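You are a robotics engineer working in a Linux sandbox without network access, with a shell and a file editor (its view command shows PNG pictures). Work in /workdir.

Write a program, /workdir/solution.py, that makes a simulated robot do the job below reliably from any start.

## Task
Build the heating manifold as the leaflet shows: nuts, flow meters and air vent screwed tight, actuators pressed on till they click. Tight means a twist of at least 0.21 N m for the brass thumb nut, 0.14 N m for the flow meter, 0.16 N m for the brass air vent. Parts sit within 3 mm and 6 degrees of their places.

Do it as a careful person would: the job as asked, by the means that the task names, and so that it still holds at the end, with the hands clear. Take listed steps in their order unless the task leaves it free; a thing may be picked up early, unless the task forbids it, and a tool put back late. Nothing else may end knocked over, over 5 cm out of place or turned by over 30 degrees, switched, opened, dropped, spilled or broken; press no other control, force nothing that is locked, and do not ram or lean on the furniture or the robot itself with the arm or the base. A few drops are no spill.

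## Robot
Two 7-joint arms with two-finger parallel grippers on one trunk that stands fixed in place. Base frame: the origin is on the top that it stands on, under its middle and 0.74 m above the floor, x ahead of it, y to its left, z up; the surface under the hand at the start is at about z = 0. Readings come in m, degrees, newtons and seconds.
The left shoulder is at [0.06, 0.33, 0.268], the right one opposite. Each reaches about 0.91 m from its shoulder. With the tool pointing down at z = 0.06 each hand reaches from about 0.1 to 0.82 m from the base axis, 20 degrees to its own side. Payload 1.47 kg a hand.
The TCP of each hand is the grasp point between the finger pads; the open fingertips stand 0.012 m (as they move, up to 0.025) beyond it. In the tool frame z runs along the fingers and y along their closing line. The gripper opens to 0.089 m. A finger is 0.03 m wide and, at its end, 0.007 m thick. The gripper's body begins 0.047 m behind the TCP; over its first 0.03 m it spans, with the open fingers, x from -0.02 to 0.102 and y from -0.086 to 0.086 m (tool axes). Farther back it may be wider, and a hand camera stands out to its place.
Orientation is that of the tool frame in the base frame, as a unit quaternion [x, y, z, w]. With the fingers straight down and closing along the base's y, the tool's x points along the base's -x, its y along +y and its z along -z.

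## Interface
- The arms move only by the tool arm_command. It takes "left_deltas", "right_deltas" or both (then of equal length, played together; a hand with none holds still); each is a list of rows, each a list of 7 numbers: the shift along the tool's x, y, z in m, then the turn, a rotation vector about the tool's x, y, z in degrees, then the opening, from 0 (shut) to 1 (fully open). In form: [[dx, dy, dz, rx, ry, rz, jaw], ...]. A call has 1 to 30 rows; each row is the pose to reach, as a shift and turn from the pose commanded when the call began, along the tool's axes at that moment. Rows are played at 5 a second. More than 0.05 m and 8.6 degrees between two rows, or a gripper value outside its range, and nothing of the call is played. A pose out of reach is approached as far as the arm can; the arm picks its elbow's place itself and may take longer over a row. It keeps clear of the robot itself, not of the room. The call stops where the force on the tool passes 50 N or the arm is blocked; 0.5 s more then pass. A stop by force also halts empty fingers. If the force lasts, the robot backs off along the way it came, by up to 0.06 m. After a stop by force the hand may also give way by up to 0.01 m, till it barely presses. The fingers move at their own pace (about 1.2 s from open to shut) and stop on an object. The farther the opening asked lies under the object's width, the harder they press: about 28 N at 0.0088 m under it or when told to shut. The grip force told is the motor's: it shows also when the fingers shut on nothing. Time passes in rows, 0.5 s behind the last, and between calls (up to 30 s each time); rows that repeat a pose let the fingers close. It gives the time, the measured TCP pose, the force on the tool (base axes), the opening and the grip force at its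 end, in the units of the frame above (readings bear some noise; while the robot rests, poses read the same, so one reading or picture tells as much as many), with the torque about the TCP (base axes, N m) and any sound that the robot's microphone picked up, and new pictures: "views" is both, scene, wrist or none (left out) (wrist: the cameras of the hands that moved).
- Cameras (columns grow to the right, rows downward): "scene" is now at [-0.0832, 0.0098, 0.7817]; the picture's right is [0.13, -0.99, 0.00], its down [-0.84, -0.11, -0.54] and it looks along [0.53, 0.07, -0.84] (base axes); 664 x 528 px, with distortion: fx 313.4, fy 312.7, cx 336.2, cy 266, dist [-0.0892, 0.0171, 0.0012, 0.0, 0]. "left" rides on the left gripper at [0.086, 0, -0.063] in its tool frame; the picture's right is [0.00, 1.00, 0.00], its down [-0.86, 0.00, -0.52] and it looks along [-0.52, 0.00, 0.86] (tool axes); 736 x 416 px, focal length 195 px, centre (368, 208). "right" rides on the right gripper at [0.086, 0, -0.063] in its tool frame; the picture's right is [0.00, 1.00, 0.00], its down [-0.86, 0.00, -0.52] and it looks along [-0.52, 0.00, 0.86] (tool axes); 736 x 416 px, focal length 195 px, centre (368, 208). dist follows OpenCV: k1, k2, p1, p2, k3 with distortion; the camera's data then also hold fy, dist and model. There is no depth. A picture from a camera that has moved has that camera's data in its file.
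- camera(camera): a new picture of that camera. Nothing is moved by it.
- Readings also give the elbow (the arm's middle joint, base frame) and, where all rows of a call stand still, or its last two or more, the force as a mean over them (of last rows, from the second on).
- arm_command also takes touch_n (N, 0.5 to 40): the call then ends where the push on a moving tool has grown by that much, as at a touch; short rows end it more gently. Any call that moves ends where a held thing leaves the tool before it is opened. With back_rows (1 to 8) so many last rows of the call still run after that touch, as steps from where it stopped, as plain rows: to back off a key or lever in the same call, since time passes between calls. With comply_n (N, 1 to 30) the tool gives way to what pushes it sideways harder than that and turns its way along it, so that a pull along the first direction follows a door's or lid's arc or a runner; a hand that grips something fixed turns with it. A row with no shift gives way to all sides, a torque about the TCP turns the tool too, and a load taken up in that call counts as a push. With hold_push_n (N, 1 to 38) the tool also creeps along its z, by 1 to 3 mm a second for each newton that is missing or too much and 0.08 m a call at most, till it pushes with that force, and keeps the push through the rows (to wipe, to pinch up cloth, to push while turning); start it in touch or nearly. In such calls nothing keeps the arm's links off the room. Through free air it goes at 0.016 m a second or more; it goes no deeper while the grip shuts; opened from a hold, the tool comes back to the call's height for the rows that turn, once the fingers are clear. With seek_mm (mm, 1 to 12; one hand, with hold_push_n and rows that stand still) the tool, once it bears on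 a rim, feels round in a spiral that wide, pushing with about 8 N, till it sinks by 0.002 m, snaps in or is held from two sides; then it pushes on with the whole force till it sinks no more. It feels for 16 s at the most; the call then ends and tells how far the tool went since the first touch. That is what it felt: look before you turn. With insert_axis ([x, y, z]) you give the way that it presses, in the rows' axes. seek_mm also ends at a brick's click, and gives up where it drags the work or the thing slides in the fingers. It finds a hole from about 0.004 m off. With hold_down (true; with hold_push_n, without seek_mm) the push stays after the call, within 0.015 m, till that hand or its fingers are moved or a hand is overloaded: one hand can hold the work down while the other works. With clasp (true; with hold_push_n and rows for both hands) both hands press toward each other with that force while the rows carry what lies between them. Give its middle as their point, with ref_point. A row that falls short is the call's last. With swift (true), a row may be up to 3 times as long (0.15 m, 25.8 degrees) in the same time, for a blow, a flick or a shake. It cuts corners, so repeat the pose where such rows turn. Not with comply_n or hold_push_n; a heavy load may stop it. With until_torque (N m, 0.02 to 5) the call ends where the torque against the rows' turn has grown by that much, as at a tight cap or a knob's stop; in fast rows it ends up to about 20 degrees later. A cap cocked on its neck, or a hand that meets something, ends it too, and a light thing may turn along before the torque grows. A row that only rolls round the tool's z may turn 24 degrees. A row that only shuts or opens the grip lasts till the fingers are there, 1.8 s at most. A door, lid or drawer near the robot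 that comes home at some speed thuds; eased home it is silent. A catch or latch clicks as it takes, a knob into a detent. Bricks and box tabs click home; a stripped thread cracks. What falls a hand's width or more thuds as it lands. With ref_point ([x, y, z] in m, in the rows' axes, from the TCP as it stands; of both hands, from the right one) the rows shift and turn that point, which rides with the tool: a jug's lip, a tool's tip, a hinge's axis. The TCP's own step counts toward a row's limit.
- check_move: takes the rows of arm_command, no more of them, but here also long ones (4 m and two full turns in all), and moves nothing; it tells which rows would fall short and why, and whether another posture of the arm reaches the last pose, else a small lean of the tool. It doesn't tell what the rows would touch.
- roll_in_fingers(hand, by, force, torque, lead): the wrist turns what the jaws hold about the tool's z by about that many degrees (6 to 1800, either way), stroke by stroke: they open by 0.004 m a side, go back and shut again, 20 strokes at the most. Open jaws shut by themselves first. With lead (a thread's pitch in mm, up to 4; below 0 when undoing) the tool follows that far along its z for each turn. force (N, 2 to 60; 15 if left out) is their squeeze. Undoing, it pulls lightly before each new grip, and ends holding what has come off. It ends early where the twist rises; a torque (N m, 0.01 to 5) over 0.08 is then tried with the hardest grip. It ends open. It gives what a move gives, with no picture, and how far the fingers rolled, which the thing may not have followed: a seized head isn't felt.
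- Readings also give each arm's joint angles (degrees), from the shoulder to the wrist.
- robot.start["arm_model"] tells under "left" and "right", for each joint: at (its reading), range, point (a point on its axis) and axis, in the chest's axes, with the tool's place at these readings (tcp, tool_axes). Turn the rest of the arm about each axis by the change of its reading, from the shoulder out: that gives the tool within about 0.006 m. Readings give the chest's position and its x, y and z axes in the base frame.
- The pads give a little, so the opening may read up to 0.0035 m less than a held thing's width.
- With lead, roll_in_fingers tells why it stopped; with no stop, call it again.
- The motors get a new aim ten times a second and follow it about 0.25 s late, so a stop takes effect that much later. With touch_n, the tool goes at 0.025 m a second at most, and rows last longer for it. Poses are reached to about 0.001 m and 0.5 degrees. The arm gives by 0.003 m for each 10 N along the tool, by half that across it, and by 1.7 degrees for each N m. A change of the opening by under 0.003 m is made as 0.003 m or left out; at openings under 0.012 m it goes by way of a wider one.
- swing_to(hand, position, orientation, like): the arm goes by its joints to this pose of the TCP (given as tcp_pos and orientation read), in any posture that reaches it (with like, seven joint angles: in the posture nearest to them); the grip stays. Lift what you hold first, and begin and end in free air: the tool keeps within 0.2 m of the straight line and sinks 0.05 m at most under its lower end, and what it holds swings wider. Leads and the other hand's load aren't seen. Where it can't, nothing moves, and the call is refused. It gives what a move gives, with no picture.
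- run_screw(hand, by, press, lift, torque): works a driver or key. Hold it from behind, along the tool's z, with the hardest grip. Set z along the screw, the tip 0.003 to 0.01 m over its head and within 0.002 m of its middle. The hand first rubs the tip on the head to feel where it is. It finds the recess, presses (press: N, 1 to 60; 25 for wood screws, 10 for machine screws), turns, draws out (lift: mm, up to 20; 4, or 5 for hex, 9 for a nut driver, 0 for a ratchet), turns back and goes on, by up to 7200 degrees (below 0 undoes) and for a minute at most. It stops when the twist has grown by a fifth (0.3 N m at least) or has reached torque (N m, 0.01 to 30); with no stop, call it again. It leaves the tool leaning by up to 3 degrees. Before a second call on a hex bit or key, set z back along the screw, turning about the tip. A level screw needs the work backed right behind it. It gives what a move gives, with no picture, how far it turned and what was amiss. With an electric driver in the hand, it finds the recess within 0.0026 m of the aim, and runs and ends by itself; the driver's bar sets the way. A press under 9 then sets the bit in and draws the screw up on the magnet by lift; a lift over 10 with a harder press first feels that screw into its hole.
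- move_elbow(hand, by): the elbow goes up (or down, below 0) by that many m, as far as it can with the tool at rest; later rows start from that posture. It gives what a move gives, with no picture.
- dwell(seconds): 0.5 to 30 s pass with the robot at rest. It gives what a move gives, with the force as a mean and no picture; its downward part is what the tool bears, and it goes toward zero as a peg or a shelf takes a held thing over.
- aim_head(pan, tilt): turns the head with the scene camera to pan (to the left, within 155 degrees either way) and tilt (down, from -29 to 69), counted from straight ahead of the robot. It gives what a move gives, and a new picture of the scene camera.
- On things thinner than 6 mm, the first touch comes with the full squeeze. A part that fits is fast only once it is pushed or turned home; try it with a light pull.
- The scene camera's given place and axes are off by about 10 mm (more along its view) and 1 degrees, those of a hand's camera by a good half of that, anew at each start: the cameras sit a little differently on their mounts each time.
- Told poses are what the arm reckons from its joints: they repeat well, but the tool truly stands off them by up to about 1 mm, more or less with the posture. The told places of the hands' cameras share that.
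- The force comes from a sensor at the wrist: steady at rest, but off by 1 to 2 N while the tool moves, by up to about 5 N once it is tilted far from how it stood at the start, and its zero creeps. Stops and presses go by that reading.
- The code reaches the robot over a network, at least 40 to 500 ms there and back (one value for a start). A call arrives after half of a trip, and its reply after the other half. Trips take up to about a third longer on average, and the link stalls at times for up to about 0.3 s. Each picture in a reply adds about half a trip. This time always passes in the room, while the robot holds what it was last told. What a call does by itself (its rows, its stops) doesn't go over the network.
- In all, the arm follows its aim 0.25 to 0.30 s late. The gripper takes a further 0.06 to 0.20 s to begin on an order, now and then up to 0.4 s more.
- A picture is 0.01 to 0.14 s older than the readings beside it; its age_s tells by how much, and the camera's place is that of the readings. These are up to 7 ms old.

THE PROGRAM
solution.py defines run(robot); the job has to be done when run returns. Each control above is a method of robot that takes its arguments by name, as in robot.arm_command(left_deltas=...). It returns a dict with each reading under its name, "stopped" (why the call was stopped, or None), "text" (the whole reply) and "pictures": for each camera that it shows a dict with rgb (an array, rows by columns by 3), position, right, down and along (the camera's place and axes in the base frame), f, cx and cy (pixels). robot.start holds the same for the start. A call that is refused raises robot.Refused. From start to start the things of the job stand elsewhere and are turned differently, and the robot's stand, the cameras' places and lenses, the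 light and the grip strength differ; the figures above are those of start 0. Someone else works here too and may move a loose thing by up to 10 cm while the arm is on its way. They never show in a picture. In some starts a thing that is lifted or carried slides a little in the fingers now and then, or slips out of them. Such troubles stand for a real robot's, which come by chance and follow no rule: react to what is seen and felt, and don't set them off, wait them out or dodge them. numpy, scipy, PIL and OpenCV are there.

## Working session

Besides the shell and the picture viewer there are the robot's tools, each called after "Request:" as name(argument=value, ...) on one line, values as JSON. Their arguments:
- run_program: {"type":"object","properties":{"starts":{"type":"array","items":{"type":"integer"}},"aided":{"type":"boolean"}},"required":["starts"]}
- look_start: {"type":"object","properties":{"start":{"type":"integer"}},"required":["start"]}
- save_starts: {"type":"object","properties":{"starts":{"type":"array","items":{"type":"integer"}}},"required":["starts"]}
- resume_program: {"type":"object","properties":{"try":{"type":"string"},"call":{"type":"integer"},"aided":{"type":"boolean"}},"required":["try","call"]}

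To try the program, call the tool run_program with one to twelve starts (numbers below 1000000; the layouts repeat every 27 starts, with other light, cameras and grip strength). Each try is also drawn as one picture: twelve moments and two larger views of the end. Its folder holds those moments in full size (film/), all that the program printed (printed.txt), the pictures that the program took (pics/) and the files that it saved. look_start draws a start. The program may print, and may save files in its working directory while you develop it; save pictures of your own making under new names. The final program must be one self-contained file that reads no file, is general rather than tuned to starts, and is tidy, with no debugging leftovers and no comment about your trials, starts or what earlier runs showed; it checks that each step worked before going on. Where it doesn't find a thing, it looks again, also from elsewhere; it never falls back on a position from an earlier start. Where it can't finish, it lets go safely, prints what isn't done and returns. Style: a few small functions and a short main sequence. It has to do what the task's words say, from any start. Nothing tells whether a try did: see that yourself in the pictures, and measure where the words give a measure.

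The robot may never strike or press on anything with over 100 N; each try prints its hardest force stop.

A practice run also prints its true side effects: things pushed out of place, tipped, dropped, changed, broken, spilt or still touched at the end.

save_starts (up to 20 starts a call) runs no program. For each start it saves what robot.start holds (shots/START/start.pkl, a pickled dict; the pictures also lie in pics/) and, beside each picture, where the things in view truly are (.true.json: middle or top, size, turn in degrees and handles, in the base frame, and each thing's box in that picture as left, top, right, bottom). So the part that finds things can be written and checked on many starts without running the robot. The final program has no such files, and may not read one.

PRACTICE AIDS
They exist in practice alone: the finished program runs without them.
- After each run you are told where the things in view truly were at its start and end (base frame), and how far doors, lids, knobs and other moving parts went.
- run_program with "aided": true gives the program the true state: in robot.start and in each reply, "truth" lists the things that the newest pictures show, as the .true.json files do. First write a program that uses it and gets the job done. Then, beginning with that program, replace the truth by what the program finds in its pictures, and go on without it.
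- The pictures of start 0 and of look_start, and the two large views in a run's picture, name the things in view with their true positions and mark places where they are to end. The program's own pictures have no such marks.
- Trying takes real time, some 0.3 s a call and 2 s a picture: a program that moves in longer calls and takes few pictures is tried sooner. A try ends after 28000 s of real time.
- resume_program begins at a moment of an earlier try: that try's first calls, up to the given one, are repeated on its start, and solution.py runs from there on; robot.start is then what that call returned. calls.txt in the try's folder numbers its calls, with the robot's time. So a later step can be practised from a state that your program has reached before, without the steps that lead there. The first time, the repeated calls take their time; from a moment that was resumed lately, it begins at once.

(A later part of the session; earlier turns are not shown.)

```bash
cd /workdir; ls; wc -l dev/*
```

```text
dev
dev_ctx3a
dev_ctx4a
dev_ctx5a
dev_ctx5b
dev_ctx6a
dev_ctx7a
pics
runs
shots
solution.py
start0
tmp
      0 dev/__pycache__
     50 dev/ba.py
     96 dev/base.py
      3 dev/build.py
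     12 dev/data.py
     19 dev/ds.py
     76 dev/ev.py
     16 dev/geo.py
     57 dev/harness.py
     86 dev/p0_head.py
    281 dev/p1_shapes.py
    416 dev/p2_see.py
    242 dev/p3_arm.py
    341 dev/p4_plan.py
    274 dev/p5_work.py
    178 dev/p6_job.py
     28 dev/rec.py
     22 dev/sheet.py
      8 dev/up.py
     21 dev/view.py
   2226 total
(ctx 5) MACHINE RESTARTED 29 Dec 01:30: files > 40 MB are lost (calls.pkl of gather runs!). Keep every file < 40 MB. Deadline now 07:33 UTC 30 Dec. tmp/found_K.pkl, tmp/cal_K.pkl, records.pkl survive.
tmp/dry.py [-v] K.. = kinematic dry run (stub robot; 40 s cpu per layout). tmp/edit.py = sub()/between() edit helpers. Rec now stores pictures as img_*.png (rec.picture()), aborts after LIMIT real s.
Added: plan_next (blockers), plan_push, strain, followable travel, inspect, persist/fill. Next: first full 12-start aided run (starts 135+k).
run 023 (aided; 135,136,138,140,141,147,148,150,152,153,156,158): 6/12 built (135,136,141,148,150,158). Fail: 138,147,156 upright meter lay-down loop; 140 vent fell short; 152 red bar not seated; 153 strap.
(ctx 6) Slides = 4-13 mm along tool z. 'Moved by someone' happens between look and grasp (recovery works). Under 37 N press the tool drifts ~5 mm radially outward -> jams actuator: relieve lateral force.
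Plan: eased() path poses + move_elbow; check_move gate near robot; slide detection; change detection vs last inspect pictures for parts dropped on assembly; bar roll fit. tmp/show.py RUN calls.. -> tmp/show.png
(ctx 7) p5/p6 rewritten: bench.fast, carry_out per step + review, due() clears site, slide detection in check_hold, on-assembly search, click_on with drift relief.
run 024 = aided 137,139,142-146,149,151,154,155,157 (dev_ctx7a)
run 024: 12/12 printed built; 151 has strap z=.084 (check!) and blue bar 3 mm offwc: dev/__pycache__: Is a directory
```

```bash
cd /workdir; cat dev/p0_head.py dev/p1_shapes.py
```

```text
"""Builds the heating manifold of the leaflet with two arms, guided by the hand cameras."""
import collections
import contextlib
import copy
import functools
import heapq
import itertools

import cv2
import numpy as np
from scipy.spatial import cKDTree
from scipy.spatial.transform import Rotation

MM = 0.001
X, Y, Z = np.eye(3)
FULL_OPEN = 0.0888


class Trouble(Exception):
    """A step did not work out; whoever catches this looks again and tries anew."""


# ---------------------------------------------------------------- poses

def unit(v):
    return v / (np.linalg.norm(v, axis=-1, keepdims=True) + 1e-12)


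def spin(axis, degrees):
    return cv2.Rodrigues(unit(np.asarray(axis, float)) * np.radians(degrees))[0]


def rotvec(R):
    return Rotation.from_matrix(R).as_rotvec()


def angle(a, b):
    return np.degrees(np.arccos(np.clip(unit(a) @ unit(b), -1, 1)))


def turn_onto(a, b):
    """The shortest turn that takes direction a to direction b."""
    axis = np.cross(a, b)
    if np.linalg.norm(axis) < 1e-9:
        axis = np.cross(a, X if abs(unit(a)[0]) < 0.9 else Y)
    return spin(axis, angle(a, b))


class Pose:
    def __init__(self, p=(0, 0, 0), R=np.eye(3)):
        self.p, self.R = np.array(p, float), np.array(R, float)

    def __matmul__(self, other):
        return Pose(self.p + self.R @ other.p, self.R @ other.R)

    def __call__(self, points):
        return np.asarray(points) @ self.R.T + self.p

    def inv(self):
        return Pose(-self.R.T @ self.p, self.R.T)

    def local(self, points):
        return (np.asarray(points) - self.p) @ self.R

    def shifted(self, by):
        return Pose(self.p + by, self.R)

    def nudged(self, step):
        """Shifted by step[:3] and turned by the rotation vector step[3:], both in its own axes."""
        return self @ Pose(step[:3], cv2.Rodrigues(np.array(step[3:], float))[0])

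    def back(self, by):
        return self.shifted(-by * self.axis)

    def step_to(self, other):
        return np.r_[self.local(other.p), rotvec(self.R.T @ other.R)]

    @property
    def axis(self):
        return self.R[:, 2]


def pointing_down(heading, lean=0.0):
    """Tool axes. At heading 0 the camera is on the robot's side; a lean above 0 lowers the camera."""
    return spin(Z, heading) @ spin(Y, -lean).T @ np.diag([-1.0, 1.0, -1.0])


# ---------------------------------------------------------------- shapes (given in mm, kept in m)

class Round:
    """A piece turned about an upright axis; `bore` hollows it and `taper` is its radius at the top."""

    def __init__(self, look, bottom, top, radius, taper=None, bore=0.0, x=0.0, y=0.0):
        self.look, self.centre = look, np.array([x, y, 0]) * MM
        self.bottom, self.top, self.bore = bottom * MM, top * MM, bore * MM
        self.radii = np.array([radius, taper or radius]) * MM
        self.flat = top - bottom < 0.5

    def circle(self, radius, z, spacing):
        count = max(8, int(2 * np.pi * radius / spacing))
        a = np.arange(count) * 2 * np.pi / count
        out = np.stack([np.cos(a), np.sin(a), 0 * a], 1)
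        return self.centre + out * radius + Z * z, out

    def creases(self, spacing):
        rims = [(self.radii[1], self.top)] + [(self.radii[0], self.bottom)] * (not self.flat)
        rims += [(self.bore, z) for _, z in rims if self.bore]
        return [(p, np.cross(Z, out)) for p, out in (self.circle(r, z, spacing) for r, z in rims)]

    def limbs(self, eye, spacing):
        if self.top - self.bottom < 4 * MM:
            return []
        count = max(2, int((self.top - self.bottom) / spacing))
        share = (np.arange(count)[:, None] + 0.5) / count
        dx, dy = (eye - self.centre)[:2]
        half = np.arccos(min(1.0, self.radii[0] / (np.hypot(dx, dy) + 1e-9)))
        found = []
        for a in np.arctan2(dy, dx) + np.array([half, -half]):
            low, high = (np.array([r * np.cos(a), r * np.sin(a), z]) for r, z in zip(self.radii, (self.bottom, self.top)))
            found.append((self.centre + low + share * (high - low), np.tile(unit(high - low), (count, 1))))
        return found

    def skin(self, spacing):
        found = []
        count = int(np.ceil((self.top - self.bottom) / spacing)) * (not self.flat)
        for share in (np.arange(count) + 0.5) / max(count, 1):
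            radius = self.radii @ [1 - share, share]
            p, out = self.circle(radius, self.bottom + share * (self.top - self.bottom), spacing)
            found.append((p, out, 2 * np.pi * radius * (self.top - self.bottom) / count / len(p)))
        for outer, z, way in [(self.radii[1], self.top, Z), (self.radii[0], self.bottom, -Z)][:2 - self.flat]:
            count = int(np.ceil((outer - self.bore) / spacing))
            for radius in self.bore + (np.arange(count) + 0.5) / count * (outer - self.bore):
                p, out = self.circle(radius, z, spacing)
                found.append((p, 0 * out + way, 2 * np.pi * radius * (outer - self.bore) / count / len(p)))
        return found

    def span(self, start, way, radius):
        s = start[:, :2] - self.centre[:2]
        a, b = (way[:, :2] ** 2).sum(1) + 1e-18, (s * way[:, :2]).sum(1)
        root = np.sqrt(np.maximum(b * b - a * ((s * s).sum(1) - radius ** 2), 0))
        return (-b - root) / a, (-b + root) / a

    def cuts(self, start, way, slack):
        """Which of the segments from start to start + way pass through this piece."""
        if self.flat:
            return np.zeros(len(start), bool)
        enter, leave = self.span(start, way, self.radii.min() - slack)
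        t = (np.array([[self.bottom + slack], [self.top - slack]]) - start[:, 2]) / (way[:, 2] + 1e-12)
        enter, leave = np.maximum(np.maximum(enter, t.min(0)), 0), np.minimum(np.minimum(leave, t.max(0)), 1)
        if not self.bore:
            return enter < leave
        inner = self.span(start, way, self.bore + slack)
        return (enter < leave) & ((enter < inner[0]) | (leave > inner[1]))

    def distance(self, points):
        out = np.linalg.norm((points - self.centre)[..., :2], axis=-1) - self.radii.max()
        over = np.abs(points[..., 2] - (self.top + self.bottom) / 2) - (self.top - self.bottom) / 2
        return np.hypot(np.maximum(out, 0), np.maximum(over, 0)) + np.minimum(np.maximum(out, over), 0)


class Block:
    """A box; one without thickness is a printed patch. Only sharp ones are fitted by their edges."""

    def __init__(self, look, xs, ys, zs, sharp=True):
        self.look, self.sharp = look, sharp
        self.low, self.high = np.sort([xs, ys, zs], axis=1).T * MM
        self.size = self.high - self.low

    def grid(self, axes, spacing):
        """Points spread along the given axes, at both ends of the others."""
        ticks = []
        for k in range(3):
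            count = max(1, int(round(self.size[k] / spacing)))
            spread = self.low[k] + (np.arange(count) + 0.5) / count * self.size[k]
            ticks.append(spread if k in axes else np.unique([self.low[k], self.high[k]]))
        return np.stack(np.meshgrid(*ticks), -1).reshape(-1, 3)

    def creases(self, spacing):
        lines = [(self.grid([k], spacing), k) for k in range(3) if self.size[k] > 2.5 * MM and self.sharp]
        return [(p, 0 * p + np.eye(3)[k]) for p, k in lines]

    def limbs(self, eye, spacing):
        return []

    def skin(self, spacing):
        found = []
        for k in range(3):
            across = [j for j in range(3) if j != k]
            if self.size[across].min() > 0:
                p = self.grid(across, spacing)
                side = np.sign(p[:, [k]] - (self.low + self.high)[k] / 2) if self.size[k] else np.sign(p[:, [k]])
                found.append((p, side * np.eye(3)[k], self.size[across].prod() * (1 + bool(self.size[k])) / len(p)))
        return found

    def cuts(self, start, way, slack):
        if self.size.min() <= 2 * slack:
            return np.zeros(len(start), bool)
        t = (np.array([self.low + slack, self.high - slack])[:, None] - start) / (way + 1e-12)
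        return np.maximum(t.min(0).max(1), 0) < np.minimum(t.max(0).min(1), 1)

    def distance(self, points):
        out = np.abs(points - (self.low + self.high) / 2) - self.size / 2
        return np.linalg.norm(np.maximum(out, 0), axis=-1) + np.minimum(out.max(-1), 0)


class Shape:
    """Pieces in one frame; a later piece covers the skin of an earlier one."""

    def __init__(self, *pieces, spacing=3.0):
        self.pieces, self.spacing = pieces, spacing * MM
        self.creases = [line for piece in pieces for line in piece.creases(self.spacing)]
        points, normals, areas, looks = [], [], [], []
        for k, piece in enumerate(pieces):
            for p, n, area in piece.skin(1.4 * self.spacing):
                bare = np.ones(len(p), bool)
                for j, other in enumerate(pieces):
                    if j != k:
                        bare &= other.distance(p + n * 0.3 * MM * (j < k)) > 0.1 * MM * (j > k)
                points.append(p[bare])
                normals.append(n[bare])
                areas += [area] * bare.sum()
                looks += [piece.look] * bare.sum()
        self.points, self.normals = np.vstack(points), np.vstack(normals)
        self.areas, self.looks = np.array(areas), np.array(looks)
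        self.corners = np.vstack([self.points] + [p for p, _ in self.creases])
        self.middle = (self.corners.min(0) + self.corners.max(0)) / 2
        self.reach = np.linalg.norm(self.corners - self.middle, axis=1).max()

    def hides(self, points, eye, slack=0.3 * MM):
        return np.any([piece.cuts(points, eye - points, slack) for piece in self.pieces if piece.look != "clear"], 0)

    def distance(self, points):
        return np.min([piece.distance(points) for piece in self.pieces], 0)

    def upper_side(self, pose):
        """The skin that shows from above in this pose: its points, their shares of it, and their looks."""
        shares = self.areas * (self.normals @ pose.R[2])
        shown = (shares > 0.3 * self.areas) & ~self.hides(self.points, pose.local(Z))
        return pose(self.points[shown]), shares[shown] / shares[shown].sum(), self.looks[shown]

    def outline(self, eye):
        """Points and directions of the edges that show from the eye."""
        lines = self.creases + [line for piece in self.pieces for line in piece.limbs(eye, self.spacing)]
        points, tangents = (np.vstack(part) for part in zip(*lines))
        shown = ~self.hides(points, eye)
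        return points[shown], tangents[shown]


def bar_shape(colour):
    """Along x lies the bar, with the thermometer well at +x; z points up from its axis."""
    pieces = [Block("steel", (-142, 142), (-16, 16), (-12, 12)), Block("steel", (-142, 142), (-12, 12), (-16, 16)),
              Block("steel", (-142, 142), (-14.3, 14.3), (-14.3, 14.3), sharp=False),
              Round("brass", 16, 37, 9, bore=4, x=WELL), Round("brass", 16, 19, 14, x=VENT_PORT)]
    pieces.append(Round("brass", 19, 28, 6.5, x=VENT_PORT) if colour == "red" else Round("brass", 19, 25, 9, x=VENT_PORT))
    for x in PORTS:
        pieces += [Round("brass", -38, -16, 10, x=x), Round("brass", 16, 19, 14, x=x)]
        pieces.append(Round("brass", 19, 31, 8, x=x) if colour == "red" else Round("brass", 19, 31, 12.5, x=x))
    for s in (-1, 1):
        pieces += [Block("brass", (142 * s, 155 * s), (-14, 14), (-12, 12), sharp=False),
                   Block(colour, (-70, 70), (16 * s, 16 * s), (-6, 6)),
                   Block(colour, (105 * s, 109 * s), (-13, 13), (16.3, 16.3))]
        pieces += [Block(colour, (105 * s, 109 * s), (y, y), (-12, 12)) for y in (-16.3, 16.3)]
    return Shape(*pieces, spacing=5)


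def base_shape():
    """The origin is the middle of the plate's top."""
    pieces = [Block("plate", (-85, 85), (-150, 150), (-6, 0))]
    for s, colour in ((1, "red"), (-1, "blue")):
        pieces += [Block(colour, (69 * s, 81 * s), (-70, 70), (0.2, 0.2)), Block(colour, (7 * s, 21 * s), (-25, 25), (0.2, 0.2)),
                   Block("steel", (-71, 71), (78 * s, 98 * s), (0, 31), sharp=False), Round("steel", 31, 90, 3, y=STUD * s)]
        pieces += [Block("steel", (x, x + 6), (78 * s, 98 * s), (31, 50), sharp=False) for x in (-67.5, -28.5, 22.5, 61.5)]
    return Shape(*pieces, spacing=5)


def thermometer_shape(colour):
    return Shape(Round("steel", 0, 21, 3.5), Round(colour, 21, 31, 18), Round("white", 31, 31, 15.2))


def fingertip(opening):
    """How far the fingertips stand beyond the TCP: they swing on 55 mm links."""
    return np.sqrt(0.055 ** 2 - (opening / 2 - 0.009) ** 2) - 0.030


@functools.cache
def hand_shape(width, opening):
    """The hand with its camera, and the room that its fingers sweep between the two openings."""
    tip, inner, outer = fingertip(width) / MM, width / 2 / MM, opening / 2 / MM
    pieces = [Block("white", (-34, 34), (-54, 54), (-100, -47)), Round("white", -240, -100, 45)]
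    for s in (-1, 1):
        pieces += [Block("black", (-half, half), (s * inner, s * (outer + thick)), (tip - far, tip - near))
                   for half, thick, near, far in ((15, 7, 0, 14), (15, 12, 14, 42), (16, 22, 42, 56), (12, 36, 56, 66), (12, 50, 66, 85))]
    return Shape(*pieces, Block("clear", (34, 102), (-30, 30), (-90, -47)), spacing=6)


def fixtures_shape():
    """What is fixed to the bench around the base: rests for the bars, pegs for the thermometers, and a label."""
    rests = [Block("wood", (x - 8, x + 8), (y - 28, y + 28), (-6, 20)) for x in (-88, 88) for y in (244, 334)]
    pegs = [Round("wood", -6, 20, 11, x=70, y=y) for y in (-292, -362)]
    return Shape(*rests, *pegs, Block("white", (265, 305), (-410, -245), (-7, -5)))


PORTS, WELL, VENT_PORT, STUD, BAR_OFFSET = (-50, 0, 50), 127, -127, 88, 45
MAT_TOP, PLATE_TOP = 0.009, 0.015
SHAPES = {
    "base": base_shape(),
    "stripes": Shape(*(piece for piece in base_shape().pieces if piece.look in ("red", "blue"))),
    "fixtures": fixtures_shape(),
    "leaflet": Shape(Block("white", (0, 150), (-214, 214), (-10, 305)), spacing=8),
    "robot": Shape(Round("black", 0, 400, 32), Round("black", 0, 12, 55), *(Round("white", 0, top, radius, x=60, y=y)
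                   for y in (-330, 330) for top, radius in ((12, 66), (330, 50))),
                   *(Block("white", (-40, 20), (y - 30, y + 30), (0, 70)) for y in (-330, 330)), spacing=8),
    "red bar": bar_shape("red"),
    "blue bar": bar_shape("blue"),
    "strap": Shape(Block("steel", (-66, 66), (-10, 10), (0, 10)), Block("steel", (-66, -62), (-10, 10), (-5, 0), False),
                   Block("steel", (62, 66), (-10, 10), (-5, 0), False), Round("black", 10, 10, 4)),
    "nut": Shape(Round("brass", 0, 5.5, 7), Round("brass", 5.5, 14, 14), Round("black", 14, 14, 2.5)),
    "meter": Shape(Round("brass", 0, 15, 12.5), Round("black", 15, 27, 9.5), Round("clear", 27, 62, 7)),
    "collar": Shape(Round("red", 0, 13, 15.3, bore=9.8)),
    "vent": Shape(Round("brass", 0, 14, 11.5), Round("brass", 14, 47, 15), Round("black", 47, 56, 4.2)),
    "actuator": Shape(Round("grey", 0, 8.2, 17.8), Round("white", 8.2, 31, 21), Round("grey", 31, 34.2, 21), Round("white", 34.2, 45.5, 21),
                      Round("white", 45.5, 50, 21, 17), Round("blue", 50, 51, 9.2)),
    "red thermometer": thermometer_shape("red"),
    "blue thermometer": thermometer_shape("blue"),
}

PARTS = {"red bar": 1, "blue bar": 1, "strap": 2, "nut": 2, "meter": 3, "collar": 3, "vent": 1, "actuator": 3,
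         "red thermometer": 1, "blue thermometer": 1}
BARS = ("red bar", "blue bar")
ROUND = set(PARTS) - {*BARS, "strap"}

# The ways in which a thing can rest, each with the headings that look different.
UPRIGHT, AROUND, LEANING = (np.eye(3), [0]), range(0, 360, 20), 35
RESTS = {"base": [UPRIGHT], "strap": [(np.eye(3), range(0, 180, 6))],
         "nut": [UPRIGHT, (spin(Y, LEANING), AROUND[::2])], "collar": [UPRIGHT, (spin(Y, LEANING), AROUND[::2])],
         "meter": [UPRIGHT, (spin(Y, 97), AROUND)], "vent": [UPRIGHT, (spin(Y, 90), AROUND)],
         "actuator": [UPRIGHT, (spin(Y, 90), AROUND)]}
for colour in ("red", "blue"):
    RESTS[colour + " bar"] = [(spin(X, roll), range(0, 360, 5)) for roll in (0, 90, -90)]
    RESTS[colour + " thermometer"] = [UPRIGHT, (spin(Y, 53), AROUND[::2]), (spin(Y, 180), [0])]

# Further ways in which a part may lie once it has been dropped.
UPSIDE_DOWN, ON_EDGE = (spin(Y, 180), [0]), (spin(Y, 90), AROUND[::2])
TUMBLED = {"nut": [UPSIDE_DOWN, ON_EDGE], "collar": [ON_EDGE], "actuator": [UPSIDE_DOWN],
           "strap": [(spin(X, roll), range(0, span, 6)) for roll, span in ((90, 360), (180, 180))]}


# ---------------------------------------------------------------- the leaflet

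Seat = collections.namedtuple("Seat", "kind support x y z turn", defaults=[0])
LEAFLET = [
    [Seat("red bar", "base", 45, 0, 46, -90), Seat("blue bar", "base", -45, 0, 46, -90)],
    [Seat("strap", "base", 0, y, 62.5) for y in (STUD, -STUD)],
    [Seat("nut", "base", 0, y, 72.5) for y in (STUD, -STUD)],
    [Seat("meter", "red bar", x, 0, 20) for x in PORTS],
    [Seat("collar", "red bar", x, 0, 34.5) for x in PORTS],
    [Seat("vent", "red bar", VENT_PORT, 0, 20)],
    [Seat("actuator", "blue bar", x, 0, 20) for x in PORTS],
    [Seat(colour + " thermometer", colour + " bar", WELL, 0, 18) for colour in ("red", "blue")],
]

# How a part goes on: the heights (mm) over its final place at which it meets the rim of its seat and at which it
# rests once it has slid on; for a thread, the pitch (mm) and the twist (N m) that counts as tight.
Joint = collections.namedtuple("Joint", "rim rest pitch tight", defaults=[0, 0, 0])
JOINTS = {"red bar": Joint(20), "blue bar": Joint(20), "strap": Joint(25.5), "nut": Joint(15.5, 5.5, 1.0, 0.21),
          "meter": Joint(10, 5, 1.5, 0.14), "collar": Joint(48), "vent": Joint(10, 5, 1.5, 0.16), "actuator": Joint(10, 2),
          "red thermometer": Joint(19), "blue thermometer": Joint(19)}
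```

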